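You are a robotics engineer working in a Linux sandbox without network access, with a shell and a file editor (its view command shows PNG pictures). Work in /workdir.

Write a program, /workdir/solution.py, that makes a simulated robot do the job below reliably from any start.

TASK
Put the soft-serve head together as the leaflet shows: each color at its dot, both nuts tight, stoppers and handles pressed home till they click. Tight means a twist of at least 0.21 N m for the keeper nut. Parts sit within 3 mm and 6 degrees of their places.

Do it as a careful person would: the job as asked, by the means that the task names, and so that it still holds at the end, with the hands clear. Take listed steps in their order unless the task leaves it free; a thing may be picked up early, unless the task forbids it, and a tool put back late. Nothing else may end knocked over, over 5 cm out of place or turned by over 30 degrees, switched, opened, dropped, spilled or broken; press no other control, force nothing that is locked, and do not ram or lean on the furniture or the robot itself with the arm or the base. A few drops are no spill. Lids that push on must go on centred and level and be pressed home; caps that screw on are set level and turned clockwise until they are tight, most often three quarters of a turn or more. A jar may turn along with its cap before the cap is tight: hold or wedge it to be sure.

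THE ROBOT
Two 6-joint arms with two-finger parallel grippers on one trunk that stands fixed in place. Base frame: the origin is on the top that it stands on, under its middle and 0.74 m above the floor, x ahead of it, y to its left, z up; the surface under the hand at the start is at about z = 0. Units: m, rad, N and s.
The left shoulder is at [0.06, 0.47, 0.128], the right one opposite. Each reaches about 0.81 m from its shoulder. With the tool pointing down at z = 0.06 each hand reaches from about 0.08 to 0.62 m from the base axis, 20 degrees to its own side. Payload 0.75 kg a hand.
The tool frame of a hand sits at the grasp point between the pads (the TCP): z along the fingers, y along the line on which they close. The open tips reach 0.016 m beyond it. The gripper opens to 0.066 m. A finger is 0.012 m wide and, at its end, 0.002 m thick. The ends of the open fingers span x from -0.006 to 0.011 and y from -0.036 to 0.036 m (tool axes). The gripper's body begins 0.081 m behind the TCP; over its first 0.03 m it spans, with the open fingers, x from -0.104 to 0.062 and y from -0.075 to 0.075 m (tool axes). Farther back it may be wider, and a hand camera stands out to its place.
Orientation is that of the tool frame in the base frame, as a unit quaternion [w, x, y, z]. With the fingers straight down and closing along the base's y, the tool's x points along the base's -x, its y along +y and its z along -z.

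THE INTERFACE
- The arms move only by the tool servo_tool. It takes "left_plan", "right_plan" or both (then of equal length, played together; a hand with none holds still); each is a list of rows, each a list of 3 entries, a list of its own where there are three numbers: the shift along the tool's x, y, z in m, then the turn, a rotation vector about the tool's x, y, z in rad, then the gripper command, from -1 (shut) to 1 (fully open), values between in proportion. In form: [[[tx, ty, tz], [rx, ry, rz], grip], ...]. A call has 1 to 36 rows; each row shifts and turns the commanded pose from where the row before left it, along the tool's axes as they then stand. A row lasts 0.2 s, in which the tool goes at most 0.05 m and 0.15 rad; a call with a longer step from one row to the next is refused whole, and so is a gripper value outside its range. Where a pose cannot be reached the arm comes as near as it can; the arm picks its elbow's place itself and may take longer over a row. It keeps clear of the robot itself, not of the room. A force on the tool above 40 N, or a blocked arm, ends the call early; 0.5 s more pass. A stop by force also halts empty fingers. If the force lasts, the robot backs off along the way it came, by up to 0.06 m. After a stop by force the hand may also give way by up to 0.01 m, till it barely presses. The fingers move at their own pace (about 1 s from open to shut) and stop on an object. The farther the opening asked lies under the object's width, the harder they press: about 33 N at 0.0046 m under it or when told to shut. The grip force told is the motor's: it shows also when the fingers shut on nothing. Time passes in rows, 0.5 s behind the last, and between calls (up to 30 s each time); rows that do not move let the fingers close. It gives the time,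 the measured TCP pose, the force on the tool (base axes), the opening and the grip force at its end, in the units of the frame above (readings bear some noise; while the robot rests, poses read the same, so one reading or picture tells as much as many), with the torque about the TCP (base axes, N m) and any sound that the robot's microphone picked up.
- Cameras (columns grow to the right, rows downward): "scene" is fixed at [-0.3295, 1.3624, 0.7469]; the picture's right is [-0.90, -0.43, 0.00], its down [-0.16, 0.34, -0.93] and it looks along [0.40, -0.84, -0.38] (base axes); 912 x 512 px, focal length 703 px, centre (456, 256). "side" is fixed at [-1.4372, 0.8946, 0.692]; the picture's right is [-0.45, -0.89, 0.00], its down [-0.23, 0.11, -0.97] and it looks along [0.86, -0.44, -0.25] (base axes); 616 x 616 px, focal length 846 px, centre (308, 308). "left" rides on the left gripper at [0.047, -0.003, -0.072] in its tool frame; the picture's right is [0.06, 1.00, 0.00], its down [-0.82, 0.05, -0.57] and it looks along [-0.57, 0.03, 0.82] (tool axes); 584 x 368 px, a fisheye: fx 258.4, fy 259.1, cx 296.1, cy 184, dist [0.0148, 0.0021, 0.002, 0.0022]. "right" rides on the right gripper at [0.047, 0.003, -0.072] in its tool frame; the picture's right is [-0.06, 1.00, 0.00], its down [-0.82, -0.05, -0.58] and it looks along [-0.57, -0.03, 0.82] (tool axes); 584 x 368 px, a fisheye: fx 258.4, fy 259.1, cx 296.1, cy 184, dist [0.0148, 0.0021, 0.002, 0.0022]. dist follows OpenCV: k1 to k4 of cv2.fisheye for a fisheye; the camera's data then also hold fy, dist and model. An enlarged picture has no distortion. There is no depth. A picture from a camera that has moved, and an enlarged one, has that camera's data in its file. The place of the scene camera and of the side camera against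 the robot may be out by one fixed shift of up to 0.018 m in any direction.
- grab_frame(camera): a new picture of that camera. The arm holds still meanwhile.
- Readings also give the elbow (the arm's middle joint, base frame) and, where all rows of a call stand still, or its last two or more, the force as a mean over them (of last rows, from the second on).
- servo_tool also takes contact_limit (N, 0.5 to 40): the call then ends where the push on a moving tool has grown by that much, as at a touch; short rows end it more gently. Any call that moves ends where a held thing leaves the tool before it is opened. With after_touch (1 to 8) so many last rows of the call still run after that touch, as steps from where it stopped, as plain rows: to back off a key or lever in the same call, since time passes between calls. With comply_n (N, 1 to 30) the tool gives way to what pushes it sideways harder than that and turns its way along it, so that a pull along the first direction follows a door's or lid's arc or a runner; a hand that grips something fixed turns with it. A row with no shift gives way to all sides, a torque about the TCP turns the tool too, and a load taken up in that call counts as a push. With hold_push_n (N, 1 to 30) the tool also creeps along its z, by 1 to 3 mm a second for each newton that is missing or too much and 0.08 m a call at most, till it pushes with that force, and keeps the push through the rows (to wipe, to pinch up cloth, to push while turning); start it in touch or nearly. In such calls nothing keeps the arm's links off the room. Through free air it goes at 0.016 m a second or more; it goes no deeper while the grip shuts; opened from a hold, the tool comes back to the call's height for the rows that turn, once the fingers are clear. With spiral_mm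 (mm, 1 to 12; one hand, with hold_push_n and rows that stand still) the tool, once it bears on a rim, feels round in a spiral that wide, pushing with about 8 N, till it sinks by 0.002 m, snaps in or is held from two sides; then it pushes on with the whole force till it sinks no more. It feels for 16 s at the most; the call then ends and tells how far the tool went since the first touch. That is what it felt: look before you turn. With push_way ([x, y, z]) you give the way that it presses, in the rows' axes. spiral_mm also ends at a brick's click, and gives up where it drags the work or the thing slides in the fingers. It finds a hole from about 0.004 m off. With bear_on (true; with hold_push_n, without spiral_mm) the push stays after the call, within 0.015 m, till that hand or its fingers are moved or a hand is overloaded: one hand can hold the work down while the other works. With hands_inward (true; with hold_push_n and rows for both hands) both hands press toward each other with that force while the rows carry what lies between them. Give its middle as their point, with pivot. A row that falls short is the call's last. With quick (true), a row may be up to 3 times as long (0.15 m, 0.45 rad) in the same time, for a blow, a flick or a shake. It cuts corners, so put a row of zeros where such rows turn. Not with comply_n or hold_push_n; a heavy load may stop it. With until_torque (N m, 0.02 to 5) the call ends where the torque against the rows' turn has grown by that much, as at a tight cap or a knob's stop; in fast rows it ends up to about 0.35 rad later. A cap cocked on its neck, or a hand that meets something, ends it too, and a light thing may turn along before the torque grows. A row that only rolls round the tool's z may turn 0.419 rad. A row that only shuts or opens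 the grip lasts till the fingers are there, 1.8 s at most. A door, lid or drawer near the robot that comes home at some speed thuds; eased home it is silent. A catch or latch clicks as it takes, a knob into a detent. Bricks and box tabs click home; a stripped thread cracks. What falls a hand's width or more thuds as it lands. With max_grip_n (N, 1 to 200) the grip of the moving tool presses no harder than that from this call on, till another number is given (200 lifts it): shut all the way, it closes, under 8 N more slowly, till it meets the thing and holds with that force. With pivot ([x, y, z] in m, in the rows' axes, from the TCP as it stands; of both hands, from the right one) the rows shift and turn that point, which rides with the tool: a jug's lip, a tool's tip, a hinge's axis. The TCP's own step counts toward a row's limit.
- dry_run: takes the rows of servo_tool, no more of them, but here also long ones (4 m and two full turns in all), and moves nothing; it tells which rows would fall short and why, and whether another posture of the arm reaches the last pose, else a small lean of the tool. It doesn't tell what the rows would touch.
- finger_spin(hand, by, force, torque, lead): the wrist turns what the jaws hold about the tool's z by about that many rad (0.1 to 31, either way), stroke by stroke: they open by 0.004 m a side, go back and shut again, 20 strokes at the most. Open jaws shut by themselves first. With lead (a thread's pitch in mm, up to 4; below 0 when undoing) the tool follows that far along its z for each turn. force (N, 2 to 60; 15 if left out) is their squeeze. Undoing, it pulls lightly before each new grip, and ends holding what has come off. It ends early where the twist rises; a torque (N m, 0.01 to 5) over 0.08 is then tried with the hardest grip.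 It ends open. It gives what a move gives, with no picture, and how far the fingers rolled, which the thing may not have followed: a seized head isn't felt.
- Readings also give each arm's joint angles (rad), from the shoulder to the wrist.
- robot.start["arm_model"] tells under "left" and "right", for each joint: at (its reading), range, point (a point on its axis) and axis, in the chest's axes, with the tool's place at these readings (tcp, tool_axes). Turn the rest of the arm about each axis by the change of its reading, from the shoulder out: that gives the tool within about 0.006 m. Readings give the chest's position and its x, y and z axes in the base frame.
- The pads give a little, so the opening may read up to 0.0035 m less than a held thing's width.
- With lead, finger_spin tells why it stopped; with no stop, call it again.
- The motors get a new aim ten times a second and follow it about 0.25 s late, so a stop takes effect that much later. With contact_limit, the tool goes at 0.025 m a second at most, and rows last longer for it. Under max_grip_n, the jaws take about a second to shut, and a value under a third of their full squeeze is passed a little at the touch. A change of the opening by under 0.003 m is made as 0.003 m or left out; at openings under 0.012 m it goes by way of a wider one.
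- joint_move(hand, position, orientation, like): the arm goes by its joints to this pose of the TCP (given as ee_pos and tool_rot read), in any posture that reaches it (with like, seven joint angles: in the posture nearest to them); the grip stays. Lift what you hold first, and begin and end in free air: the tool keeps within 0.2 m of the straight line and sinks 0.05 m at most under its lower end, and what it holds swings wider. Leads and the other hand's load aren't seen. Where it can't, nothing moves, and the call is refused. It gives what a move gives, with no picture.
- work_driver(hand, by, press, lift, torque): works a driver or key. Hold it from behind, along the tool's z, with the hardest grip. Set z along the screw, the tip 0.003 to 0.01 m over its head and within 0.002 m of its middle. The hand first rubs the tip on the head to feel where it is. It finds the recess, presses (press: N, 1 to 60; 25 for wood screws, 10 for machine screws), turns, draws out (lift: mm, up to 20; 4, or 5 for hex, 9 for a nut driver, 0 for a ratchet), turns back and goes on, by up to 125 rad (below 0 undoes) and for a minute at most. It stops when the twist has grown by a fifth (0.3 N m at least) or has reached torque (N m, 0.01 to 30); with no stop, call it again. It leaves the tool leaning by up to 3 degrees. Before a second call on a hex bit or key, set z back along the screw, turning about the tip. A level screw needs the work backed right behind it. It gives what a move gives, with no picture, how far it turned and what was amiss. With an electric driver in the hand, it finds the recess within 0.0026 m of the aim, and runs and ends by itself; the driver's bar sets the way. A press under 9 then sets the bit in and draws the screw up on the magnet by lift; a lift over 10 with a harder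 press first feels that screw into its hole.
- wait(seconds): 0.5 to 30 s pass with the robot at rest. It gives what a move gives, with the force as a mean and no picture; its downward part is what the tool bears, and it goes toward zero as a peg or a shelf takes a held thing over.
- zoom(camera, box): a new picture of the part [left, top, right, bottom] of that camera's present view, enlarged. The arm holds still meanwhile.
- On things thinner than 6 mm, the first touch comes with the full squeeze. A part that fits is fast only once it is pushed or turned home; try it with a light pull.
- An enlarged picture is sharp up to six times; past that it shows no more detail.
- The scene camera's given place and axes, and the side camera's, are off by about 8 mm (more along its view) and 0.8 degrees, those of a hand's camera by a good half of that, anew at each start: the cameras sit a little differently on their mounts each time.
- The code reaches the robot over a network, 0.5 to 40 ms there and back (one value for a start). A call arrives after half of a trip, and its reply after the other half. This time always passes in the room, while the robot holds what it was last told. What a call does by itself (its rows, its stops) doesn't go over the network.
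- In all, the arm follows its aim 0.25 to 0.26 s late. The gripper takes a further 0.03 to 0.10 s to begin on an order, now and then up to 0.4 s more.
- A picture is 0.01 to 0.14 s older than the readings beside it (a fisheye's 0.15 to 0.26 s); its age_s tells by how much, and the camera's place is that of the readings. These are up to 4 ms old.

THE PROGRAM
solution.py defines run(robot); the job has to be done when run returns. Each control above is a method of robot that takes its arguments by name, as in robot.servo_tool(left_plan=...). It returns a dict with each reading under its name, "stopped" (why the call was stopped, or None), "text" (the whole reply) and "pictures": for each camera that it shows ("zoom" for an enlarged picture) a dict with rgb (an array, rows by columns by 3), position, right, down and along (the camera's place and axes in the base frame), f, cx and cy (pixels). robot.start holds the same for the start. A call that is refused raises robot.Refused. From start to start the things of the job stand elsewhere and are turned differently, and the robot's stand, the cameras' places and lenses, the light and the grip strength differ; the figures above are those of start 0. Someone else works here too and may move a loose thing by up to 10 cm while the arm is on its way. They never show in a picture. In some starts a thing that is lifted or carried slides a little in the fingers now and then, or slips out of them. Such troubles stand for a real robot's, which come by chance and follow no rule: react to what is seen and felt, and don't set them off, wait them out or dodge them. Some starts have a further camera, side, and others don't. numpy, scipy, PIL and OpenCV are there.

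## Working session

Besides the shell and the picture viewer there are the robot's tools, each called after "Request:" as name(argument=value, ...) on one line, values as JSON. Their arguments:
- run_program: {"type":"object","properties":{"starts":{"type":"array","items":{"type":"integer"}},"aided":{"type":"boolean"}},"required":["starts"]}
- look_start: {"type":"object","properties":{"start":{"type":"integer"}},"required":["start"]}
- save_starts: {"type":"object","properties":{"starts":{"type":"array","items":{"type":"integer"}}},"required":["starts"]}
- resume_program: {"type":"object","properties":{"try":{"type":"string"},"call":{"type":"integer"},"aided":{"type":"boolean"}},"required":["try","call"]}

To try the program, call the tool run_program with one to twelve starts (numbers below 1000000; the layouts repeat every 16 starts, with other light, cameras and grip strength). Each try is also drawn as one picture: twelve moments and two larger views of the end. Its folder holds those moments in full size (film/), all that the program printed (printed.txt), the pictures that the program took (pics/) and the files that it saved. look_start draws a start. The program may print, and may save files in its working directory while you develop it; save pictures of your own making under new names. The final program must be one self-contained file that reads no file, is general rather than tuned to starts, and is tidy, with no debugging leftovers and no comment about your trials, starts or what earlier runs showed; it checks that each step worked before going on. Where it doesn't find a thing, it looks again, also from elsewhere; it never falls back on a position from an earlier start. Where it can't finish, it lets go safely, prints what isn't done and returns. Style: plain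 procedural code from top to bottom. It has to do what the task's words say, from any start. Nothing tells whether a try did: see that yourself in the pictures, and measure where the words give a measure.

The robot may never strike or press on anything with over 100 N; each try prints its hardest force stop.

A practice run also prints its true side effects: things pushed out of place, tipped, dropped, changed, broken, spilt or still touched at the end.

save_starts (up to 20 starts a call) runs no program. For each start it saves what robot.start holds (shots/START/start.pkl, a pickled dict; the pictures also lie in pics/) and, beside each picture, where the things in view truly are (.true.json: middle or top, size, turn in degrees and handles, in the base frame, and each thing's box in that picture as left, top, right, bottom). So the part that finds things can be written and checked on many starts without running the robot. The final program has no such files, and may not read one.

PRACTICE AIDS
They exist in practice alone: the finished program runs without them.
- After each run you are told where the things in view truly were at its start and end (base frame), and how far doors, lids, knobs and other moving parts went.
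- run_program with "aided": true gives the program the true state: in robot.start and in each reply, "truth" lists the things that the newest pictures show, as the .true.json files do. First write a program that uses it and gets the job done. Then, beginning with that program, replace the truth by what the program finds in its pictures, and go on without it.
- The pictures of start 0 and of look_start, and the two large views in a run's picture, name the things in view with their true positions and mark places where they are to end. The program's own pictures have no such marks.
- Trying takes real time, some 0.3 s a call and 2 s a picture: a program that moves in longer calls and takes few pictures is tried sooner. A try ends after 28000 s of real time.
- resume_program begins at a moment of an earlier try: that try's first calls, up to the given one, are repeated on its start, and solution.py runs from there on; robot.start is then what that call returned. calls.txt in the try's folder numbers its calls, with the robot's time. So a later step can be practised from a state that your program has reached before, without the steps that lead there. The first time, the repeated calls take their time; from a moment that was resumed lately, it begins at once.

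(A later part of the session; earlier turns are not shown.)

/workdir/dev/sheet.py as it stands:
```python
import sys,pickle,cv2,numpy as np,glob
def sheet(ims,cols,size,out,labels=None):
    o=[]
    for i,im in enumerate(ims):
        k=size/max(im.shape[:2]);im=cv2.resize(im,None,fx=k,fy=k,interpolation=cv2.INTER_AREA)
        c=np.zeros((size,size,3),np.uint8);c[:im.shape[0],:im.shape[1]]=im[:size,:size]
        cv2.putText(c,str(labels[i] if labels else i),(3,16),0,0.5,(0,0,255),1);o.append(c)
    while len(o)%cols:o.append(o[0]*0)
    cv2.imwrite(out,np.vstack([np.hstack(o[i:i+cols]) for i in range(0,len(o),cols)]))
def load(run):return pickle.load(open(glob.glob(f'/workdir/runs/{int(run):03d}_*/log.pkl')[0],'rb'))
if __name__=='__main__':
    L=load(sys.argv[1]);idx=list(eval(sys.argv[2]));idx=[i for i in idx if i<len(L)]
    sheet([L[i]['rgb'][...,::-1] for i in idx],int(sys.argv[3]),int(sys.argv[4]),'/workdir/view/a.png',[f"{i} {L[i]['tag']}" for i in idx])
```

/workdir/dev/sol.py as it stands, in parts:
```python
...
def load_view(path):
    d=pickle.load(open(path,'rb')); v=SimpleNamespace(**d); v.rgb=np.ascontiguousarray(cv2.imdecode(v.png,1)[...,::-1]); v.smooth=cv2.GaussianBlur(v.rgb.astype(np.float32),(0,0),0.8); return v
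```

Request:
run_program(starts=[8], aided=true)

```text
start 8: the program ran to its end; ended at 193 s after 109 calls; force stops 0; side effects: none; picture: runs/007_start8/film.png
truly, at the start (base frame, m): chocolate draw valve middle [0.295, 0.193, 0.072], turned -120.0 degrees; return spring middle [0.342, 0.11, 0.015], turned -25.0 degrees; twist draw valve middle [0.351, 0.29, 0.072], turned -120.0 degrees; return spring middle [0.214, 0.031, 0.011], turned -97.0 degrees; vanilla draw valve middle [0.323, 0.241, 0.072], turned -120.0 degrees; return spring middle [0.067, -0.102, 0.015], turned 166.0 degrees; keeper bar middle [0.17, -0.07, 0.018], turned -86.0 degrees; chocolate draw handle middle [0.35, -0.37, 0.02], turned -4.0 degrees; twist draw handle middle [0.382, -0.432, 0.02], turned 126.0 degrees; vanilla draw handle middle [0.299, -0.197, 0.014], turned -40.0 degrees; prime stopper middle [0.09, -0.165, 0.009], turned -80.0 degrees; keeper nut middle [0.13, -0.277, 0.014], turned 91.0 degrees; prime stopper middle [0.177, -0.237, 0.009], turned 144.0 degrees; keeper nut middle [0.03, -0.257, 0.01], turned 96.0 degrees; handle board middle [0.334, -0.347, 0.015], turned -79.0 degrees; bar rest middle [0.17, -0.07, 0.007], turned -86.0 degrees
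truly, at the end (base frame, m): chocolate draw valve middle [0.295, 0.193, 0.072], turned -120.0 degrees; return spring middle [0.342, 0.11, 0.015], turned -25.0 degrees; twist draw valve middle [0.351, 0.29, 0.072], turned -120.0 degrees; return spring middle [0.214, 0.031, 0.011], turned -97.0 degrees; vanilla draw valve middle [0.323, 0.241, 0.072], turned -120.0 degrees; return spring middle [0.067, -0.102, 0.015], turned 166.0 degrees; keeper bar middle [0.17, -0.07, 0.018], turned -86.0 degrees; chocolate draw handle middle [0.35, -0.37, 0.02], turned -4.0 degrees; twist draw handle middle [0.382, -0.432, 0.02], turned 126.0 degrees; vanilla draw handle middle [0.299, -0.197, 0.014], turned -40.0 degrees; prime stopper middle [0.09, -0.165, 0.009], turned -80.0 degrees; keeper nut middle [0.13, -0.277, 0.014], turned 91.0 degrees; prime stopper middle [0.177, -0.237, 0.009], turned 144.0 degrees; keeper nut middle [0.03, -0.257, 0.01], turned 96.0 degrees; handle board middle [0.334, -0.347, 0.015], turned -79.0 degrees; valve board middle [0.286, 0.262, 0.014], turned -120.0 degrees
right True 8
left True 16
head [ 0.2798 -0.0476  0.      0.      0.     -0.0009]
```

```bash
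cd /workdir; cat > dev/tools.py <<'E'
import sys,glob; sys.path.insert(0,'/workdir/dev')
from sol import *
from sheet import sheet
def rundir(run,start=None): return sorted(glob.glob(f'/workdir/runs/{int(run):03d}_start{"*" if start is None else start}'))[0]
def views(run,start=None,idx=None):
    fs=sorted(glob.glob(rundir(run,start)+'/v/*.pkl'))
    return [load_view(f) for i,f in enumerate(fs) if idx is None or i in idx]
def show(ims,cols,size,labels=None): sheet([np.ascontiguousarray(i[...,::-1]) for i in ims],cols,size,'/workdir/view/a.png',labels)
if __name__=='__main__':
    V=views(sys.argv[1],sys.argv[2],set(eval(sys.argv[3])))
    show([v.rgb for v in V],int(sys.argv[4]),int(sys.argv[5]),[f'{v.n} {str(v.tag)[:22]}' for v in V])
E
python3 dev/tools.py 7 8 "range(16,60)" 8 225
```

```text
(no output)
```

View /workdir/view/a.png

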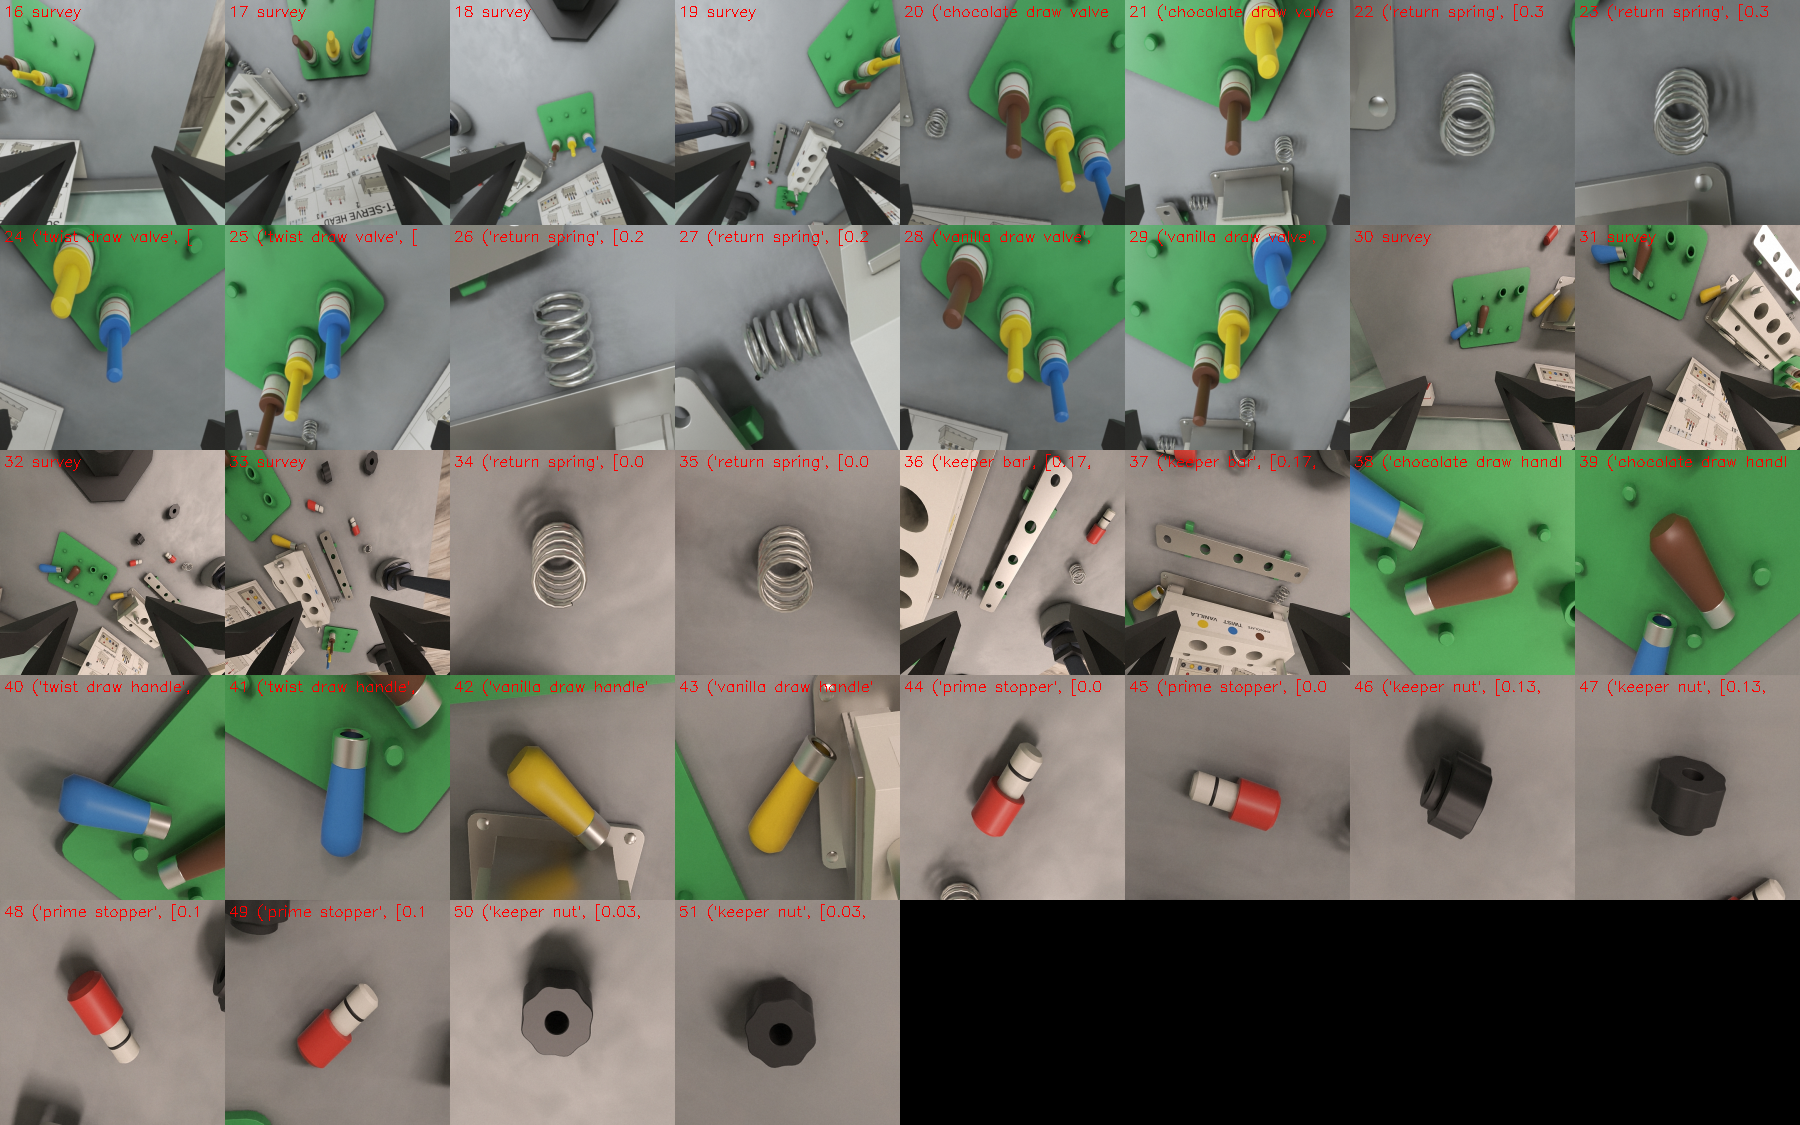

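Request:
run_program(starts=[0,1,2,3,5,6,10,11,12,13,14,15], aided=true)

```text
start 0: the program ran to its end; ended at 185 s after 107 calls; force stops 0; side effects: none; picture: runs/008_start0/film.png
truly, at the start (base frame, m): chocolate draw valve middle [0.435, 0.255, 0.072], turned -87.0 degrees; return spring middle [0.074, 0.112, 0.015], turned 5.0 degrees; twist draw valve middle [0.43, 0.367, 0.072], turned -87.0 degrees; return spring middle [0.466, 0.158, 0.015], turned -120.0 degrees; vanilla draw valve middle [0.433, 0.311, 0.072], turned -87.0 degrees; return spring middle [0.24, 0.253, 0.015], turned -50.0 degrees; keeper bar middle [0.23, 0.008, 0.018], turned -63.0 degrees; chocolate draw handle middle [0.447, -0.299, 0.012], turned -32.0 degrees; twist draw handle middle [0.331, -0.457, 0.012], turned -95.0 degrees; vanilla draw handle middle [0.292, -0.173, 0.02], turned 0.0 degrees; prime stopper middle [0.212, -0.12, 0.009], turned -102.0 degrees; keeper nut middle [0.278, -0.269, 0.018], turned 151.0 degrees; prime stopper middle [0.271, -0.222, 0.017], turned 59.0 degrees; keeper nut middle [0.413, -0.392, 0.01], turned 25.0 degrees; bar rest middle [0.23, 0.008, 0.007], turned -63.0 degrees; handle board middle [0.284, -0.246, 0.015], turned -84.0 degrees
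truly, at the end (base frame, m): chocolate draw valve middle [0.435, 0.255, 0.072], turned -87.0 degrees; return spring middle [0.074, 0.112, 0.015], turned 5.0 degrees; twist draw valve middle [0.43, 0.367, 0.072], turned -87.0 degrees; return spring middle [0.466, 0.158, 0.015], turned -120.0 degrees; vanilla draw valve middle [0.433, 0.311, 0.072], turned -87.0 degrees; return spring middle [0.24, 0.253, 0.015], turned -50.0 degrees; keeper bar middle [0.23, 0.008, 0.018], turned -63.0 degrees; chocolate draw handle middle [0.447, -0.299, 0.012], turned -32.0 degrees; twist draw handle middle [0.331, -0.457, 0.012], turned -95.0 degrees; vanilla draw handle middle [0.292, -0.173, 0.02], turned 0.0 degrees; prime stopper middle [0.212, -0.12, 0.009], turned -102.0 degrees; keeper nut middle [0.278, -0.269, 0.018], turned 151.0 degrees; prime stopper middle [0.271, -0.222, 0.017], turned 59.0 degrees; keeper nut middle [0.413, -0.392, 0.01], turned 25.0 degrees; valve board middle [0.391, 0.309, 0.014], turned -87.0 degrees; handle board middle [0.284, -0.246, 0.015], turned -84.0 degrees
right True 8
left True 16
head [ 0.3331 -0.0008  0.      0.      0.     -0.0027]

start 1: the program ran to its end; ended at 178 s after 105 calls; force stops 0; side effects: none; picture: runs/008_start1/film.png
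truly, at the start (base frame, m): chocolate draw valve middle [0.406, 0.276, 0.072], turned -113.0 degrees; return spring middle [0.179, 0.292, 0.015], turned 133.0 degrees; twist draw valve middle [0.45, 0.379, 0.072], turned -113.0 degrees; return spring middle [0.112, 0.265, 0.015], turned -80.0 degrees; vanilla draw valve middle [0.428, 0.327, 0.072], turned -113.0 degrees; return spring middle [0.448, 0.066, 0.015], turned 76.0 degrees; keeper bar middle [0.19, 0.145, 0.018], turned -87.0 degrees; chocolate draw handle middle [0.443, -0.242, 0.02], turned -55.0 degrees; twist draw handle middle [0.521, -0.28, 0.012], turned 39.0 degrees; vanilla draw handle middle [0.389, -0.054, 0.012], turned -79.0 degrees; prime stopper middle [0.234, -0.022, 0.009], turned -91.0 degrees; keeper nut middle [0.342, -0.225, 0.018], turned -102.0 degrees; prime stopper middle [0.244, -0.189, 0.009], turned -153.0 degrees; keeper nut middle [0.216, -0.26, 0.01], turned 144.0 degrees; bar rest middle [0.19, 0.145, 0.007], turned -87.0 degrees; valve board middle [0.39, 0.344, 0.014], turned -113.0 degrees
truly, at the end (base frame, m): chocolate draw valve middle [0.406, 0.276, 0.072], turned -113.0 degrees; return spring middle [0.179, 0.292, 0.015], turned 133.0 degrees; twist draw valve middle [0.45, 0.379, 0.072], turned -113.0 degrees; return spring middle [0.112, 0.265, 0.015], turned -80.0 degrees; vanilla draw valve middle [0.428, 0.327, 0.072], turned -113.0 degrees; return spring middle [0.448, 0.066, 0.015], turned 76.0 degrees; keeper bar middle [0.19, 0.145, 0.018], turned -87.0 degrees; chocolate draw handle middle [0.443, -0.242, 0.02], turned -55.0 degrees; twist draw handle middle [0.521, -0.28, 0.012], turned 39.0 degrees; vanilla draw handle middle [0.389, -0.054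, 0.012], turned -79.0 degrees; prime stopper middle [0.234, -0.022, 0.009], turned -91.0 degrees; keeper nut middle [0.342, -0.225, 0.018], turned -102.0 degrees; prime stopper middle [0.244, -0.189, 0.009], turned -153.0 degrees; keeper nut middle [0.216, -0.26, 0.01], turned 144.0 degrees; valve board middle [0.39, 0.344, 0.014], turned -113.0 degrees
right True 8
left True 16
head [ 0.3332  0.0992  0.      0.      0.     -0.0037]

start 2: the program ran to its end; ended at 188 s after 109 calls; force stops 0; side effects: none; picture: runs/008_start2/film.png
truly, at the start (base frame, m): chocolate draw valve middle [0.359, 0.222, 0.072], turned -102.0 degrees; return spring middle [0.215, 0.447, 0.015], turned 1.0 degrees; twist draw valve middle [0.382, 0.332, 0.072], turned -102.0 degrees; return spring middle [0.153, 0.201, 0.015], turned -156.0 degrees; vanilla draw valve middle [0.371, 0.277, 0.072], turned -102.0 degrees; return spring middle [0.165, 0.247, 0.015], turned 3.0 degrees; keeper bar middle [0.175, 0.029, 0.018], turned -70.0 degrees; chocolate draw handle middle [0.332, -0.225, 0.042], turned -90.0 degrees; twist draw handle middle [0.239, -0.404, 0.012], turned -94.0 degrees; vanilla draw handle middle [0.291, -0.192, 0.02], turned -133.0 degrees; prime stopper middle [0.085, -0.091, 0.009], turned 43.0 degrees; keeper nut middle [0.115, -0.229, 0.01], turned -141.0 degrees; prime stopper middle [0.152, -0.132, 0.009], turned -118.0 degrees; keeper nut middle [0.342, -0.378, 0.01], turned 28.0 degrees; valve board middle [0.329, 0.286, 0.014], turned -102.0 degrees; soft-serve head leaflet middle [0.516, -0.075, 0.133], turned -98.0 degrees
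truly, at the end (base frame, m): chocolate draw valve middle [0.359, 0.222, 0.072], turned -102.0 degrees; return spring middle [0.215, 0.447, 0.015], turned 1.0 degrees; twist draw valve middle [0.382, 0.332, 0.072], turned -102.0 degrees; return spring middle [0.153, 0.201, 0.015], turned -156.0 degrees; vanilla draw valve middle [0.371, 0.277, 0.072], turned -102.0 degrees; return spring middle [0.165, 0.247, 0.015], turned 3.0 degrees; keeper bar middle [0.175, 0.029, 0.018], turned -70.0 degrees; chocolate draw handle middle [0.332, -0.225, 0.042], turned -90.0 degrees; twist draw handle middle [0.239, -0.404, 0.012], turned -94.0 degrees; vanilla draw handle middle [0.291, -0.192, 0.02], turned -133.0 degrees; prime stopper middle [0.085, -0.091, 0.009], turned 43.0 degrees; keeper nut middle [0.115, -0.229, 0.01], turned -141.0 degrees; prime stopper middle [0.152, -0.132, 0.009], turned -118.0 degrees; keeper nut middle [0.342, -0.378, 0.01], turned 28.0 degrees; valve board middle [0.329, 0.286, 0.014], turned -102.0 degrees; handle board middle [0.29, -0.225, 0.015], turned -90.0 degrees
right True 8
left True 16
head [0.2734 0.0495 0.     0.     0.     0.0018]

start 3: the program ran to its end; ended at 189 s after 109 calls; force stops 0; side effects: none; picture: runs/008_start3/film.png
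truly, at the start (base frame, m): chocolate draw valve middle [0.4, 0.223, 0.072], turned -92.0 degrees; return spring middle [0.289, 0.412, 0.015], turned -28.0 degrees; twist draw valve middle [0.404, 0.335, 0.072], turned -92.0 degrees; return spring middle [0.249, 0.07, 0.015], turned -135.0 degrees; vanilla draw valve middle [0.402, 0.279, 0.072], turned -92.0 degrees; return spring middle [0.282, -0.072, 0.017], turned 104.0 degrees; keeper bar middle [0.184, 0.04, 0.018], turned -89.0 degrees; chocolate draw handle middle [0.376, -0.31, 0.02], turned -175.0 degrees; twist draw handle middle [0.427, -0.402, 0.019], turned 27.0 degrees; vanilla draw handle middle [0.362, -0.176, 0.012], turned -115.0 degrees; prime stopper middle [0.22, -0.137, 0.009], turned 34.0 degrees; keeper nut middle [0.128, -0.212, 0.01], turned -167.0 degrees; prime stopper middle [0.21, -0.203, 0.009], turned 48.0 degrees; keeper nut middle [0.258, -0.302, 0.01], turned -3.0 degrees; bar rest middle [0.184, 0.04, 0.007], turned -89.0 degrees; valve board middle [0.36, 0.281, 0.014], turned -92.0 degrees
truly, at the end (base frame, m): chocolate draw valve middle [0.4, 0.223, 0.072], turned -92.0 degrees; return spring middle [0.289, 0.412, 0.015], turned -28.0 degrees; twist draw valve middle [0.404, 0.335, 0.072], turned -92.0 degrees; return spring middle [0.249, 0.07, 0.015], turned -135.0 degrees; vanilla draw valve middle [0.402, 0.279, 0.072], turned -92.0 degrees; return spring middle [0.282, -0.072, 0.017], turned 104.0 degrees; keeper bar middle [0.184, 0.04, 0.018], turned -89.0 degrees; chocolate draw handle middle [0.376, -0.31, 0.02], turned -175.0 degrees; twist draw handle middle [0.427, -0.402, 0.019], turned 27.0 degrees; vanilla draw handle middle [0.362, -0.176, 0.012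], turned -115.0 degrees; prime stopper middle [0.22, -0.137, 0.009], turned 34.0 degrees; keeper nut middle [0.128, -0.212, 0.01], turned -167.0 degrees; prime stopper middle [0.21, -0.203, 0.009], turned 48.0 degrees; keeper nut middle [0.258, -0.302, 0.01], turned -3.0 degrees; handle board middle [0.388, -0.299, 0.015], turned -99.0 degrees; valve board middle [0.36, 0.281, 0.014], turned -92.0 degrees
right True 8
left True 16
head [0.3225 0.0024 0.     0.     0.     0.002 ]

start 5: the program ran to its end; ended at 191 s after 109 calls; force stops 0; side effects: none; picture: runs/008_start5/film.png
truly, at the start (base frame, m): chocolate draw valve middle [0.403, 0.314, 0.072], turned -77.0 degrees; return spring middle [0.331, 0.557, 0.015], turned -12.0 degrees; twist draw valve middle [0.378, 0.424, 0.072], turned -77.0 degrees; return spring middle [0.11, 0.296, 0.015], turned -37.0 degrees; vanilla draw valve middle [0.391, 0.369, 0.072], turned -77.0 degrees; return spring middle [0.272, 0.138, 0.015], turned -124.0 degrees; keeper bar middle [0.182, 0.069, 0.018], turned -93.0 degrees; chocolate draw handle middle [0.398, -0.231, 0.02], turned -100.0 degrees; twist draw handle middle [0.387, -0.327, 0.016], turned -159.0 degrees; vanilla draw handle middle [0.402, -0.138, 0.02], turned -80.0 degrees; prime stopper middle [0.367, -0.059, 0.009], turned 90.0 degrees; keeper nut middle [0.35, -0.274, 0.018], turned 142.0 degrees; prime stopper middle [0.304, -0.227, 0.017], turned -166.0 degrees; keeper nut middle [0.087, -0.264, 0.01], turned -20.0 degrees; valve board middle [0.35, 0.36, 0.014], turned -77.0 degrees; bar rest middle [0.182, 0.069, 0.007], turned -93.0 degrees
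truly, at the end (base frame, m): chocolate draw valve middle [0.403, 0.314, 0.072], turned -77.0 degrees; return spring middle [0.331, 0.557, 0.015], turned -12.0 degrees; twist draw valve middle [0.378, 0.424, 0.072], turned -77.0 degrees; return spring middle [0.11, 0.296, 0.015], turned -37.0 degrees; vanilla draw valve middle [0.391, 0.369, 0.072], turned -77.0 degrees; return spring middle [0.272, 0.138, 0.015], turned -124.0 degrees; keeper bar middle [0.182, 0.069, 0.018], turned -93.0 degrees; chocolate draw handle middle [0.398, -0.231, 0.02], turned -100.0 degrees; twist draw handle middle [0.387, -0.327, 0.016], turned -159.0 degrees; vanilla draw handle middle [0.402, -0.138, 0.02], turned -80.0 degrees; prime stopper middle [0.367, -0.059, 0.009], turned 90.0 degrees; keeper nut middle [0.35, -0.274, 0.018], turned 142.0 degrees; prime stopper middle [0.304, -0.227, 0.017], turned -166.0 degrees; keeper nut middle [0.087, -0.264, 0.01], turned -20.0 degrees; valve board middle [0.35, 0.36, 0.014], turned -77.0 degrees
right True 8
left True 16
head [0.3315 0.1015 0.     0.     0.     0.001 ]

start 6: the program ran to its end; ended at 134 s after 109 calls; force stops 0; side effects: none; picture: runs/008_start6/film.png
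truly, at the start (base frame, m): chocolate draw valve middle [0.353, 0.301, 0.072], turned -90.0 degrees; return spring middle [0.405, 0.203, 0.015], turned 152.0 degrees; twist draw valve middle [0.352, 0.413, 0.072], turned -90.0 degrees; return spring middle [0.247, 0.244, 0.011], turned -175.0 degrees; vanilla draw valve middle [0.352, 0.357, 0.072], turned -90.0 degrees; return spring middle [0.234, -0.029, 0.017], turned -83.0 degrees; keeper bar middle [0.145, -0.005, 0.018], turned -118.0 degrees; chocolate draw handle middle [0.363, -0.185, 0.042], turned -90.0 degrees; twist draw handle middle [0.362, -0.245, 0.042], turned -90.0 degrees; vanilla draw handle middle [0.363, -0.125, 0.042], turned -90.0 degrees; prime stopper middle [0.184, -0.22, 0.009], turned 155.0 degrees; keeper nut middle [0.053, -0.171, 0.01], turned -100.0 degrees; prime stopper middle [0.119, -0.178, 0.009], turned 148.0 degrees; keeper nut middle [0.407, -0.355, 0.01], turned 158.0 degrees; bar rest middle [0.145, -0.005, 0.007], turned -118.0 degrees; handle board middle [0.321, -0.185, 0.015], turned -90.0 degrees
truly, at the end (base frame, m): chocolate draw valve middle [0.353, 0.301, 0.072], turned -90.0 degrees; return spring middle [0.405, 0.203, 0.015], turned 152.0 degrees; twist draw valve middle [0.352, 0.413, 0.072], turned -90.0 degrees; return spring middle [0.247, 0.244, 0.011], turned -175.0 degrees; vanilla draw valve middle [0.352, 0.357, 0.072], turned -90.0 degrees; return spring middle [0.234, -0.029, 0.017], turned -83.0 degrees; keeper bar middle [0.145, -0.005, 0.018], turned -118.0 degrees; chocolate draw handle middle [0.363, -0.185, 0.042], turned -90.0 degrees; twist draw handle middle [0.362, -0.245, 0.042], turned -90.0 degrees; vanilla draw handle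 middle [0.363, -0.125, 0.042], turned -90.0 degrees; prime stopper middle [0.184, -0.22, 0.009], turned 155.0 degrees; keeper nut middle [0.053, -0.171, 0.01], turned -100.0 degrees; prime stopper middle [0.119, -0.178, 0.009], turned 148.0 degrees; keeper nut middle [0.407, -0.355, 0.01], turned 158.0 degrees; valve board middle [0.31, 0.357, 0.014], turned -90.0 degrees; valve rings box middle [0.63, -0.5, 0.03], turned -85.0 degrees
; short by 0.006 m and 0.105 rad) | stops so far: 2
   [call 45 t=124.0] None :: right hand out of reach, approached as far as the arm can: row 1 (row 1: the arm is stretched; short by 0.011 m and 0.122 rad) | stops so far: 2
   [call 46 t=124.8] None :: right hand out of reach, approached as far as the arm can: row 1 (row 1: the arm is stretched; short by 0.006 m and 0.105 rad) | stops so far: 2
   [call 47 t=125.6] None :: right hand out of reach, approached as far as the arm can: row 1 (row 1: joint 5 at its end (1 is at the shoulder); short by 0.004 m and 0.07 rad) | stops so far: 2
   [call 48 t=126.4] None :: right hand out of reach, approached as far as the arm can: row 1 (row 1: the arm is stretched; short by 0.007 m and 0.122 rad) | stops so far: 2
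   [call 49 t=127.1] None :: right hand out of reach, approached as far as the arm can: row 1 (row 1: the arm is stretched; short by 0.011 m and 0.105 rad) | stops so far: 2
   [call 50 t=127.9] None :: right hand out of reach, approached as far as the arm can: row 1 (row 1: joint 5 at its end (1 is at the shoulder); short by 0.007 m and 0.122 rad) | stops so far: 2
   [call 51 t=128.9] None :: right hand out of reach, approached as far as the arm can: row 2 (row 2: joint 5 at its end (1 is at the shoulder); short by 0.001 m and 0.122 rad) | stops so far: 2
   [call 52 t=129.7] None :: right hand out of reach, approached as far as the arm can: row 1 (row 1: joint 5 at its end (1 is at the shoulder); short by 0.006 m and 0.105 rad) | stops so far: 2
   [call 53 t=130.5] None :: right hand out of reach, approached as far as the arm can: row 1 (row 1: joint 5 at its end (1 is at the shoulder); short by 0.012 m and 0.105 rad) | stops so far: 2
   [call 54 t=131.3] None :: right hand out of reach, approached as far as the arm can: row 1 (row 1: joint 5 at its end (1 is at the shoulder); short by 0.006 m and 0.105 rad) | stops so far: 2
   [call 55 t=132.1] None :: right hand out of reach, approached as far as the arm can: row 1 (row 1: joint 5 at its end (1 is at the shoulder); short by 0.04 m and 0.122 rad) | stops so far: 2
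   [call 56 t=132.8] None :: right hand out of reach, approached as far as the arm can: row 1 (row 1: joint 5 at its end (1 is at the shoulder); short by 0.007 m and 0.105 rad) | stops so far: 2
   [call 57 t=133.6] None :: right hand out of reach, approached as far as the arm can: row 1 (row 1: joint 5 at its end (1 is at the shoulder); short by 0.043 m and 0.07 rad) | stops so far: 2

start 10: the program ran to its end; ended at 186 s after 109 calls; force stops 0; side effects: none; picture: runs/008_start10/film.png
truly, at the start (base frame, m): chocolate draw valve middle [0.271, 0.187, 0.072], turned -96.0 degrees; return spring middle [0.233, 0.22, 0.023], turned -11.0 degrees; twist draw valve middle [0.283, 0.299, 0.072], turned -96.0 degrees; return spring middle [0.211, -0.061, 0.011], turned 80.0 degrees; vanilla draw valve middle [0.277, 0.243, 0.072], turned -96.0 degrees; return spring middle [0.39, 0.137, 0.015], turned 153.0 degrees; keeper bar middle [0.138, -0.047, 0.018], turned -96.0 degrees; chocolate draw handle middle [0.383, -0.33, 0.015], turned 151.0 degrees; twist draw handle middle [0.319, -0.425, 0.02], turned 23.0 degrees; vanilla draw handle middle [0.281, -0.25, 0.018], turned 170.0 degrees; prime stopper middle [0.167, -0.287, 0.009], turned -102.0 degrees; keeper nut middle [0.266, -0.371, 0.018], turned -106.0 degrees; prime stopper middle [0.232, -0.318, 0.017], turned 17.0 degrees; keeper nut middle [0.281, -0.496, 0.013], turned -64.0 degrees; handle board middle [0.282, -0.368, 0.015], turned -61.0 degrees; valve board middle [0.235, 0.247, 0.014], turned -96.0 degrees
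truly, at the end (base frame, m): chocolate draw valve middle [0.271, 0.187, 0.072], turned -96.0 degrees; return spring middle [0.233, 0.22, 0.023], turned -11.0 degrees; twist draw valve middle [0.283, 0.299, 0.072], turned -96.0 degrees; return spring middle [0.211, -0.061, 0.011], turned 80.0 degrees; vanilla draw valve middle [0.277, 0.243, 0.072], turned -96.0 degrees; return spring middle [0.39, 0.137, 0.015], turned 153.0 degrees; keeper bar middle [0.138, -0.047, 0.018], turned -96.0 degrees; chocolate draw handle middle [0.383, -0.33, 0.015], turned 151.0 degrees; twist draw handle middle [0.319, -0.425, 0.02], turned 23.0 degrees; vanilla draw handle middle [0.281, -0.25, 0.018], turned 170.0 degrees; prime stopper middle [0.167, -0.287, 0.009], turned -102.0 degrees; keeper nut middle [0.266, -0.371, 0.018], turned -106.0 degrees; prime stopper middle [0.232, -0.318, 0.017], turned 17.0 degrees; keeper nut middle [0.281, -0.496, 0.013], turned -64.0 degrees; handle board middle [0.282, -0.368, 0.015], turned -61.0 degrees; valve board middle [0.235, 0.247, 0.014], turned -96.0 degrees
right True 8
left True 16
head [ 0.2747 -0.0495  0.      0.      0.     -0.0031]

start 11: the program ran to its end; ended at 188 s after 109 calls; force stops 0; side effects: none; picture: runs/008_start11/film.png
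truly, at the start (base frame, m): chocolate draw valve middle [0.313, 0.234, 0.072], turned -83.0 degrees; return spring middle [0.267, 0.163, 0.011], turned -5.0 degrees; twist draw valve middle [0.3, 0.345, 0.072], turned -83.0 degrees; return spring middle [0.421, 0.047, 0.015], turned -164.0 degrees; vanilla draw valve middle [0.307, 0.29, 0.072], turned -83.0 degrees; return spring middle [0.162, 0.272, 0.011], turned -83.0 degrees; keeper bar middle [0.158, -0.015, 0.018], turned -90.0 degrees; chocolate draw handle middle [0.409, -0.161, 0.012], turned -29.0 degrees; twist draw handle middle [0.414, -0.36, 0.012], turned 144.0 degrees; vanilla draw handle middle [0.347, -0.149, 0.012], turned -50.0 degrees; prime stopper middle [0.266, -0.156, 0.009], turned -126.0 degrees; keeper nut middle [0.267, -0.34, 0.018], turned -147.0 degrees; prime stopper middle [0.221, -0.24, 0.017], turned -98.0 degrees; keeper nut middle [0.242, -0.398, 0.018], turned -71.0 degrees; soft-serve head leaflet middle [0.57, -0.078, 0.133], turned -90.0 degrees; valve board middle [0.265, 0.285, 0.014], turned -83.0 degrees
truly, at the end (base frame, m): chocolate draw valve middle [0.313, 0.234, 0.072], turned -83.0 degrees; return spring middle [0.267, 0.163, 0.011], turned -5.0 degrees; twist draw valve middle [0.3, 0.345, 0.072], turned -83.0 degrees; return spring middle [0.421, 0.047, 0.015], turned -164.0 degrees; vanilla draw valve middle [0.307, 0.29, 0.072], turned -83.0 degrees; return spring middle [0.162, 0.272, 0.011], turned -83.0 degrees; keeper bar middle [0.158, -0.015, 0.018], turned -90.0 degrees; chocolate draw handle middle [0.409, -0.161, 0.012], turned -29.0 degrees; twist draw handle middle [0.414, -0.36, 0.012], turned 144.0 degrees; vanilla draw handle middle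 [0.347, -0.149, 0.012], turned -50.0 degrees; prime stopper middle [0.266, -0.156, 0.009], turned -126.0 degrees; keeper nut middle [0.267, -0.34, 0.018], turned -147.0 degrees; prime stopper middle [0.221, -0.24, 0.017], turned -98.0 degrees; keeper nut middle [0.242, -0.398, 0.018], turned -71.0 degrees; handle board middle [0.258, -0.316, 0.015], turned -71.0 degrees; valve board middle [0.265, 0.285, 0.014], turned -83.0 degrees
right True 8
left True 16
head [0.2803 0.0043 0.     0.     0.     0.0066]

start 12: the program ran to its end; ended at 180 s after 105 calls; force stops 0; side effects: none; picture: runs/008_start12/film.png
truly, at the start (base frame, m): chocolate draw valve middle [0.457, 0.112, 0.072], turned -88.0 degrees; return spring middle [0.362, 0.278, 0.011], turned -179.0 degrees; twist draw valve middle [0.453, 0.224, 0.072], turned -88.0 degrees; return spring middle [0.155, 0.039, 0.015], turned -78.0 degrees; vanilla draw valve middle [0.455, 0.168, 0.072], turned -88.0 degrees; return spring middle [0.241, 0.113, 0.015], turned -2.0 degrees; keeper bar middle [0.246, -0.038, 0.018], turned -98.0 degrees; chocolate draw handle middle [0.435, -0.388, 0.017], turned -51.0 degrees; twist draw handle middle [0.502, -0.51, 0.012], turned -71.0 degrees; vanilla draw handle middle [0.446, -0.263, 0.012], turned 62.0 degrees; prime stopper middle [0.247, -0.282, 0.012], turned 82.0 degrees; keeper nut middle [0.355, -0.375, 0.018], turned -16.0 degrees; prime stopper middle [0.279, -0.328, 0.017], turned 169.0 degrees; keeper nut middle [0.265, -0.449, 0.018], turned -107.0 degrees; handle board middle [0.343, -0.361, 0.015], turned -89.0 degrees; bar rest middle [0.246, -0.038, 0.007], turned -98.0 degrees
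truly, at the end (base frame, m): chocolate draw valve middle [0.457, 0.112, 0.072], turned -88.0 degrees; return spring middle [0.362, 0.278, 0.011], turned -179.0 degrees; twist draw valve middle [0.453, 0.224, 0.072], turned -88.0 degrees; return spring middle [0.155, 0.039, 0.015], turned -78.0 degrees; vanilla draw valve middle [0.455, 0.168, 0.072], turned -88.0 degrees; return spring middle [0.241, 0.113, 0.015], turned -2.0 degrees; keeper bar middle [0.246, -0.038, 0.018], turned -98.0 degrees; chocolate draw handle middle [0.435, -0.388, 0.017], turned -51.0 degrees; twist draw handle middle [0.502, -0.51, 0.012], turned -71.0 degrees; vanilla draw handle middle [0.446, -0.263, 0.012], turned 62.0 degrees; prime stopper middle [0.247, -0.282, 0.012], turned 82.0 degrees; keeper nut middle [0.355, -0.375, 0.018], turned -16.0 degrees; prime stopper middle [0.279, -0.328, 0.017], turned 169.0 degrees; keeper nut middle [0.265, -0.449, 0.018], turned -107.0 degrees; handle board middle [0.343, -0.361, 0.015], turned -89.0 degrees
right True 8
left True 16
head [ 0.3273 -0.1005  0.      0.      0.      0.0066]

start 13: the program ran to its end; ended at 185 s after 109 calls; force stops 0; side effects: none; picture: runs/008_start13/film.png
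truly, at the start (base frame, m): chocolate draw valve middle [0.393, 0.299, 0.072], turned -84.0 degrees; return spring middle [0.328, 0.454, 0.011], turned -172.0 degrees; twist draw valve middle [0.382, 0.41, 0.072], turned -84.0 degrees; return spring middle [0.27, 0.174, 0.011], turned -100.0 degrees; vanilla draw valve middle [0.388, 0.355, 0.072], turned -84.0 degrees; return spring middle [0.176, 0.224, 0.015], turned -68.0 degrees; keeper bar middle [0.189, 0.063, 0.018], turned -73.0 degrees; chocolate draw handle middle [0.44, -0.22, 0.019], turned -117.0 degrees; twist draw handle middle [0.443, -0.363, 0.012], turned 156.0 degrees; vanilla draw handle middle [0.414, -0.119, 0.017], turned 150.0 degrees; prime stopper middle [0.284, -0.135, 0.017], turned 63.0 degrees; keeper nut middle [0.22, -0.127, 0.01], turned 71.0 degrees; prime stopper middle [0.312, -0.199, 0.029], turned -93.0 degrees; keeper nut middle [0.381, -0.262, 0.018], turned 9.0 degrees; bar rest middle [0.189, 0.063, 0.007], turned -73.0 degrees; handle board middle [0.352, -0.229, 0.015], turned -93.0 degrees
truly, at the end (base frame, m): chocolate draw valve middle [0.393, 0.299, 0.072], turned -84.0 degrees; return spring middle [0.328, 0.454, 0.011], turned -172.0 degrees; twist draw valve middle [0.382, 0.41, 0.072], turned -84.0 degrees; return spring middle [0.27, 0.174, 0.011], turned -100.0 degrees; vanilla draw valve middle [0.388, 0.355, 0.072], turned -84.0 degrees; return spring middle [0.176, 0.224, 0.015], turned -68.0 degrees; keeper bar middle [0.189, 0.063, 0.018], turned -73.0 degrees; chocolate draw handle middle [0.44, -0.22, 0.019], turned -117.0 degrees; twist draw handle middle [0.443, -0.363, 0.012], turned 156.0 degrees; vanilla draw handle middle [0.414, -0.119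, 0.017], turned 150.0 degrees; prime stopper middle [0.284, -0.135, 0.017], turned 63.0 degrees; keeper nut middle [0.22, -0.127, 0.01], turned 71.0 degrees; prime stopper middle [0.312, -0.199, 0.029], turned -93.0 degrees; keeper nut middle [0.381, -0.262, 0.018], turned 9.0 degrees; valve board middle [0.346, 0.35, 0.014], turned -84.0 degrees; handle board middle [0.352, -0.229, 0.015], turned -93.0 degrees
=56.2] None :: head pan, tilt: [0.108, 1.007]
   [call 18 t=59.4] None :: head pan, tilt: [0.108, 1.007]
left True 16
   [call 19 t=62.2] None :: head pan, tilt: [0.108, 1.007]
head [ 0.329   0.0503  0.      0.      0.     -0.0006]
   [call 20 t=63.9] None :: head pan, tilt: [0.108, 1.007]
   [call 21 t=66.0] None :: head pan, tilt: [0.108, 1.007]
   [call 22 t=68.0] None :: head pan, tilt: [0.108, 1.007]
   [call 23 t=69.9] None :: head pan, tilt: [0.108, 1.007]
   [call 24 t=73.7] None :: head pan, tilt: [0.108, 1.007]
   [call 25 t=77.4] None :: head pan, tilt: [0.108, 1.007]
   [call 26 t=81.7] None :: head pan, tilt: [0.108, 1.007]
   [call 27 t=85.5] None :: head pan, tilt: [0.108, 1.007]
   [call 28 t=89.0] None :: head pan, tilt: [0.108, 1.007]
   [call 29 t=92.8] None :: head pan, tilt: [0.108, 1.007]
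   [call 30 t=95.5] None :: head pan, tilt: [0.108, 1.007]
   [call 31 t=99.3] None :: head pan, tilt: [0.108, 1.007]
   [call 32 t=104.0] None :: head pan, tilt: [0.108, 1.007]
   [call 33 t=107.7] None :: head pan, tilt: [0.108, 1.007]
   [call 34 t=110.5] None :: head pan, tilt: [0.108, 1.007]
   [call 35 t=114.2] None :: head pan, tilt: [0.108, 1.007]
   [call 36 t=117.8] None :: head pan, tilt: [0.108, 1.007]
   [call 37 t=121.5] None :: head pan, tilt: [0.108, 1.007]
   [call 38 t=125.7] None :: head pan, tilt: [0.108, 1.007]
   [call 39 t=127.4] None :: head pan, tilt: [0.108, 1.007]
   [call 40 t=129.5] None :: head pan, tilt: [0.108, 1.007]
   [call 41 t=131.5] None :: head pan, tilt: [0.108, 1.007]
   [call 42 t=133.4] None :: head pan, tilt: [0.108, 1.007]
   [call 43 t=136.3] None :: head pan, tilt: [0.108, 1.007]
   [call 44 t=139.4] None :: head pan, tilt: [0.108, 1.007]
   [call 45 t=142.8] None :: head pan, tilt: [0.108, 1.007]
   [call 46 t=146.5] None :: head pan, tilt: [0.108, 1.007]
   [call 47 t=150.3] None :: head pan, tilt: [0.108, 1.007]
   [call 48 t=153.4] None :: head pan, tilt: [0.108, 1.007]
   [call 49 t=157.6] None :: head pan, tilt: [0.108, 1.007]
   [call 50 t=161.3] None :: head pan, tilt: [0.108, 1.007]
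   [call 51 t=165.3] None :: head pan, tilt: [0.108, 1.007]
   [call 52 t=169.0] None :: head pan, tilt: [0.108, 1.007]
   [call 53 t=172.3] None :: head pan, tilt: [0.108, 1.007]
   [call 54 t=176.1] None :: head pan, tilt: [0.108, 1.007]
   [call 55 t=179.4] None :: head pan, tilt: [0.108, 1.007]
   [call 56 t=183.2] None :: head pan, tilt: [0.108, 1.007]
   [call 57 t=185.3] None :: head pan, tilt: [0.108, 1.007]

start 14: the program ran to its end; ended at 186 s after 107 calls; force stops 0; side effects: none; picture: runs/008_start14/film.png
truly, at the start (base frame, m): chocolate draw valve middle [0.38, 0.193, 0.072], turned -82.0 degrees; return spring middle [0.19, 0.31, 0.015], turned -152.0 degrees; twist draw valve middle [0.364, 0.304, 0.072], turned -82.0 degrees; return spring middle [0.096, 0.109, 0.015], turned -148.0 degrees; vanilla draw valve middle [0.372, 0.249, 0.072], turned -82.0 degrees; return spring middle [0.458, 0.192, 0.015], turned -122.0 degrees; keeper bar middle [0.202, -0.004, 0.018], turned -82.0 degrees; chocolate draw handle middle [0.41, -0.327, 0.02], turned 5.0 degrees; twist draw handle middle [0.365, -0.389, 0.019], turned -109.0 degrees; vanilla draw handle middle [0.323, -0.143, 0.013], turned -61.0 degrees; prime stopper middle [0.197, -0.168, 0.009], turned 120.0 degrees; keeper nut middle [0.31, -0.299, 0.018], turned -130.0 degrees; prime stopper middle [0.089, -0.136, 0.009], turned 11.0 degrees; keeper nut middle [0.155, -0.305, 0.01], turned -32.0 degrees; valve board middle [0.331, 0.243, 0.014], turned -82.0 degrees; bar rest middle [0.202, -0.004, 0.007], turned -82.0 degrees
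truly, at the end (base frame, m): chocolate draw valve middle [0.38, 0.193, 0.072], turned -82.0 degrees; return spring middle [0.19, 0.31, 0.015], turned -152.0 degrees; twist draw valve middle [0.364, 0.304, 0.072], turned -82.0 degrees; return spring middle [0.096, 0.109, 0.015], turned -148.0 degrees; vanilla draw valve middle [0.372, 0.249, 0.072], turned -82.0 degrees; return spring middle [0.458, 0.192, 0.015], turned -122.0 degrees; keeper bar middle [0.202, -0.004, 0.018], turned -82.0 degrees; chocolate draw handle middle [0.41, -0.327, 0.02], turned 5.0 degrees; twist draw handle middle [0.365, -0.389, 0.019], turned -109.0 degrees; vanilla draw handle middle [0.323, -0.143, 0.013], turned -61.0 degrees; prime stopper middle [0.197, -0.168, 0.009], turned 120.0 degrees; keeper nut middle [0.31, -0.299, 0.018], turned -130.0 degrees; prime stopper middle [0.089, -0.136, 0.009], turned 11.0 degrees; keeper nut middle [0.155, -0.305, 0.01], turned -32.0 degrees; handle board middle [0.372, -0.3, 0.015], turned -103.0 degrees; valve board middle [0.331, 0.243, 0.014], turned -82.0 degrees
right True 8
left True 16
head [ 0.3333  0.0017  0.      0.      0.     -0.0065]

start 15: the program ran to its end; ended at 182 s after 105 calls; force stops 0; side effects: none; picture: runs/008_start15/film.png
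truly, at the start (base frame, m): chocolate draw valve middle [0.346, 0.191, 0.072], turned -84.0 degrees; return spring middle [0.175, 0.112, 0.015], turned 141.0 degrees; twist draw valve middle [0.335, 0.303, 0.072], turned -84.0 degrees; return spring middle [0.182, 0.28, 0.011], turned -74.0 degrees; vanilla draw valve middle [0.341, 0.247, 0.072], turned -84.0 degrees; return spring middle [0.19, 0.406, 0.015], turned 57.0 degrees; keeper bar middle [0.233, 0.005, 0.018], turned -92.0 degrees; chocolate draw handle middle [0.563, -0.228, 0.012], turned -9.0 degrees; twist draw handle middle [0.406, -0.301, 0.042], turned -76.0 degrees; vanilla draw handle middle [0.487, -0.213, 0.012], turned -172.0 degrees; prime stopper middle [0.346, -0.174, 0.017], turned 77.0 degrees; keeper nut middle [0.4, -0.395, 0.01], turned 16.0 degrees; prime stopper middle [0.304, -0.236, 0.029], turned -76.0 degrees; keeper nut middle [0.362, -0.458, 0.01], turned -29.0 degrees; bar rest middle [0.233, 0.005, 0.007], turned -92.0 degrees; valve board middle [0.299, 0.243, 0.014], turned -84.0 degrees
truly, at the end (base frame, m): chocolate draw valve middle [0.346, 0.191, 0.072], turned -84.0 degrees; return spring middle [0.175, 0.112, 0.015], turned 141.0 degrees; twist draw valve middle [0.335, 0.303, 0.072], turned -84.0 degrees; return spring middle [0.182, 0.28, 0.011], turned -74.0 degrees; vanilla draw valve middle [0.341, 0.247, 0.072], turned -84.0 degrees; return spring middle [0.19, 0.406, 0.015], turned 57.0 degrees; keeper bar middle [0.233, 0.005, 0.018], turned -92.0 degrees; chocolate draw handle middle [0.563, -0.228, 0.012], turned -9.0 degrees; twist draw handle middle [0.406, -0.301, 0.042], turned -76.0 degrees; vanilla draw handle middle [0.487, -0.213,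 0.012], turned -172.0 degrees; prime stopper middle [0.346, -0.174, 0.017], turned 77.0 degrees; keeper nut middle [0.4, -0.395, 0.01], turned 16.0 degrees; prime stopper middle [0.304, -0.236, 0.029], turned -76.0 degrees; keeper nut middle [0.362, -0.458, 0.01], turned -29.0 degrees; valve board middle [0.299, 0.243, 0.014], turned -84.0 degrees; handle board middle [0.351, -0.253, 0.015], turned -76.0 degrees
ll 15 t=50.7] None :: head pan, tilt: [0.101, 1.129]
   [call 16 t=52.7] None :: head pan, tilt: [0.101, 1.129]
   [call 17 t=57.2] None :: head pan, tilt: [0.101, 1.129]
   [call 18 t=60.4] None :: head pan, tilt: [0.101, 1.129]
left True 16
   [call 19 t=63.5] None :: head pan, tilt: [0.101, 1.129]
head [0.332  0.0006 0.     0.     0.     0.0033]
   [call 20 t=65.5] None :: head pan, tilt: [0.101, 1.129]
   [call 21 t=67.6] None :: head pan, tilt: [0.101, 1.129]
   [call 22 t=69.6] None :: head pan, tilt: [0.101, 1.129]
   [call 23 t=71.5] None :: head pan, tilt: [0.101, 1.129]
   [call 24 t=74.7] None :: head pan, tilt: [0.101, 1.129]
   [call 25 t=78.5] None :: head pan, tilt: [0.101, 1.129]
   [call 26 t=81.6] None :: head pan, tilt: [0.101, 1.129]
   [call 27 t=85.4] None :: head pan, tilt: [0.101, 1.129]
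   [call 28 t=90.2] None :: head pan, tilt: [0.101, 1.129]
   [call 29 t=94.0] None :: head pan, tilt: [0.101, 1.129]
   [call 30 t=97.1] None :: head pan, tilt: [0.101, 1.129]
   [call 31 t=101.1] None :: head pan, tilt: [0.101, 1.129]
   [call 32 t=105.5] None :: head pan, tilt: [0.101, 1.129]
   [call 33 t=109.2] None :: head pan, tilt: [0.101, 1.129]
   [call 34 t=113.4] None :: head pan, tilt: [0.101, 1.129]
   [call 35 t=117.6] None :: head pan, tilt: [0.101, 1.129]
   [call 36 t=121.3] None :: head pan, tilt: [0.101, 1.129]
   [call 37 t=125.1] None :: head pan, tilt: [0.101, 1.129]
   [call 38 t=129.3] None :: head pan, tilt: [0.101, 1.129]
   [call 39 t=131.2] None :: head pan, tilt: [0.101, 1.129]
   [call 40 t=133.4] None :: head pan, tilt: [0.101, 1.129]
   [call 41 t=135.3] None :: head pan, tilt: [0.101, 1.129]
   [call 42 t=137.3] None :: head pan, tilt: [0.101, 1.129]
   [call 43 t=141.1] None :: head pan, tilt: [0.101, 1.129]
   [call 44 t=145.0] None :: head pan, tilt: [0.101, 1.129]
   [call 45 t=148.8] None :: head pan, tilt: [0.101, 1.129]
   [call 46 t=150.4] None :: head pan, tilt: [0.101, 1.129]
   [call 47 t=154.5] None :: head pan, tilt: [0.101, 1.129]
   [call 48 t=158.3] None :: head pan, tilt: [0.101, 1.129]
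   [call 49 t=161.2] None :: head pan, tilt: [0.101, 1.129]
   [call 50 t=165.0] None :: head pan, tilt: [0.101, 1.129]
   [call 51 t=169.6] None :: head pan, tilt: [0.101, 1.129]
   [call 52 t=173.4] None :: head pan, tilt: [0.101, 1.129]
   [call 53 t=176.1] None :: head pan, tilt: [0.101, 1.129]
   [call 54 t=179.9] None :: head pan, tilt: [0.101, 1.129]
   [call 55 t=181.7] None :: head pan, tilt: [0.101, 1.129]
```

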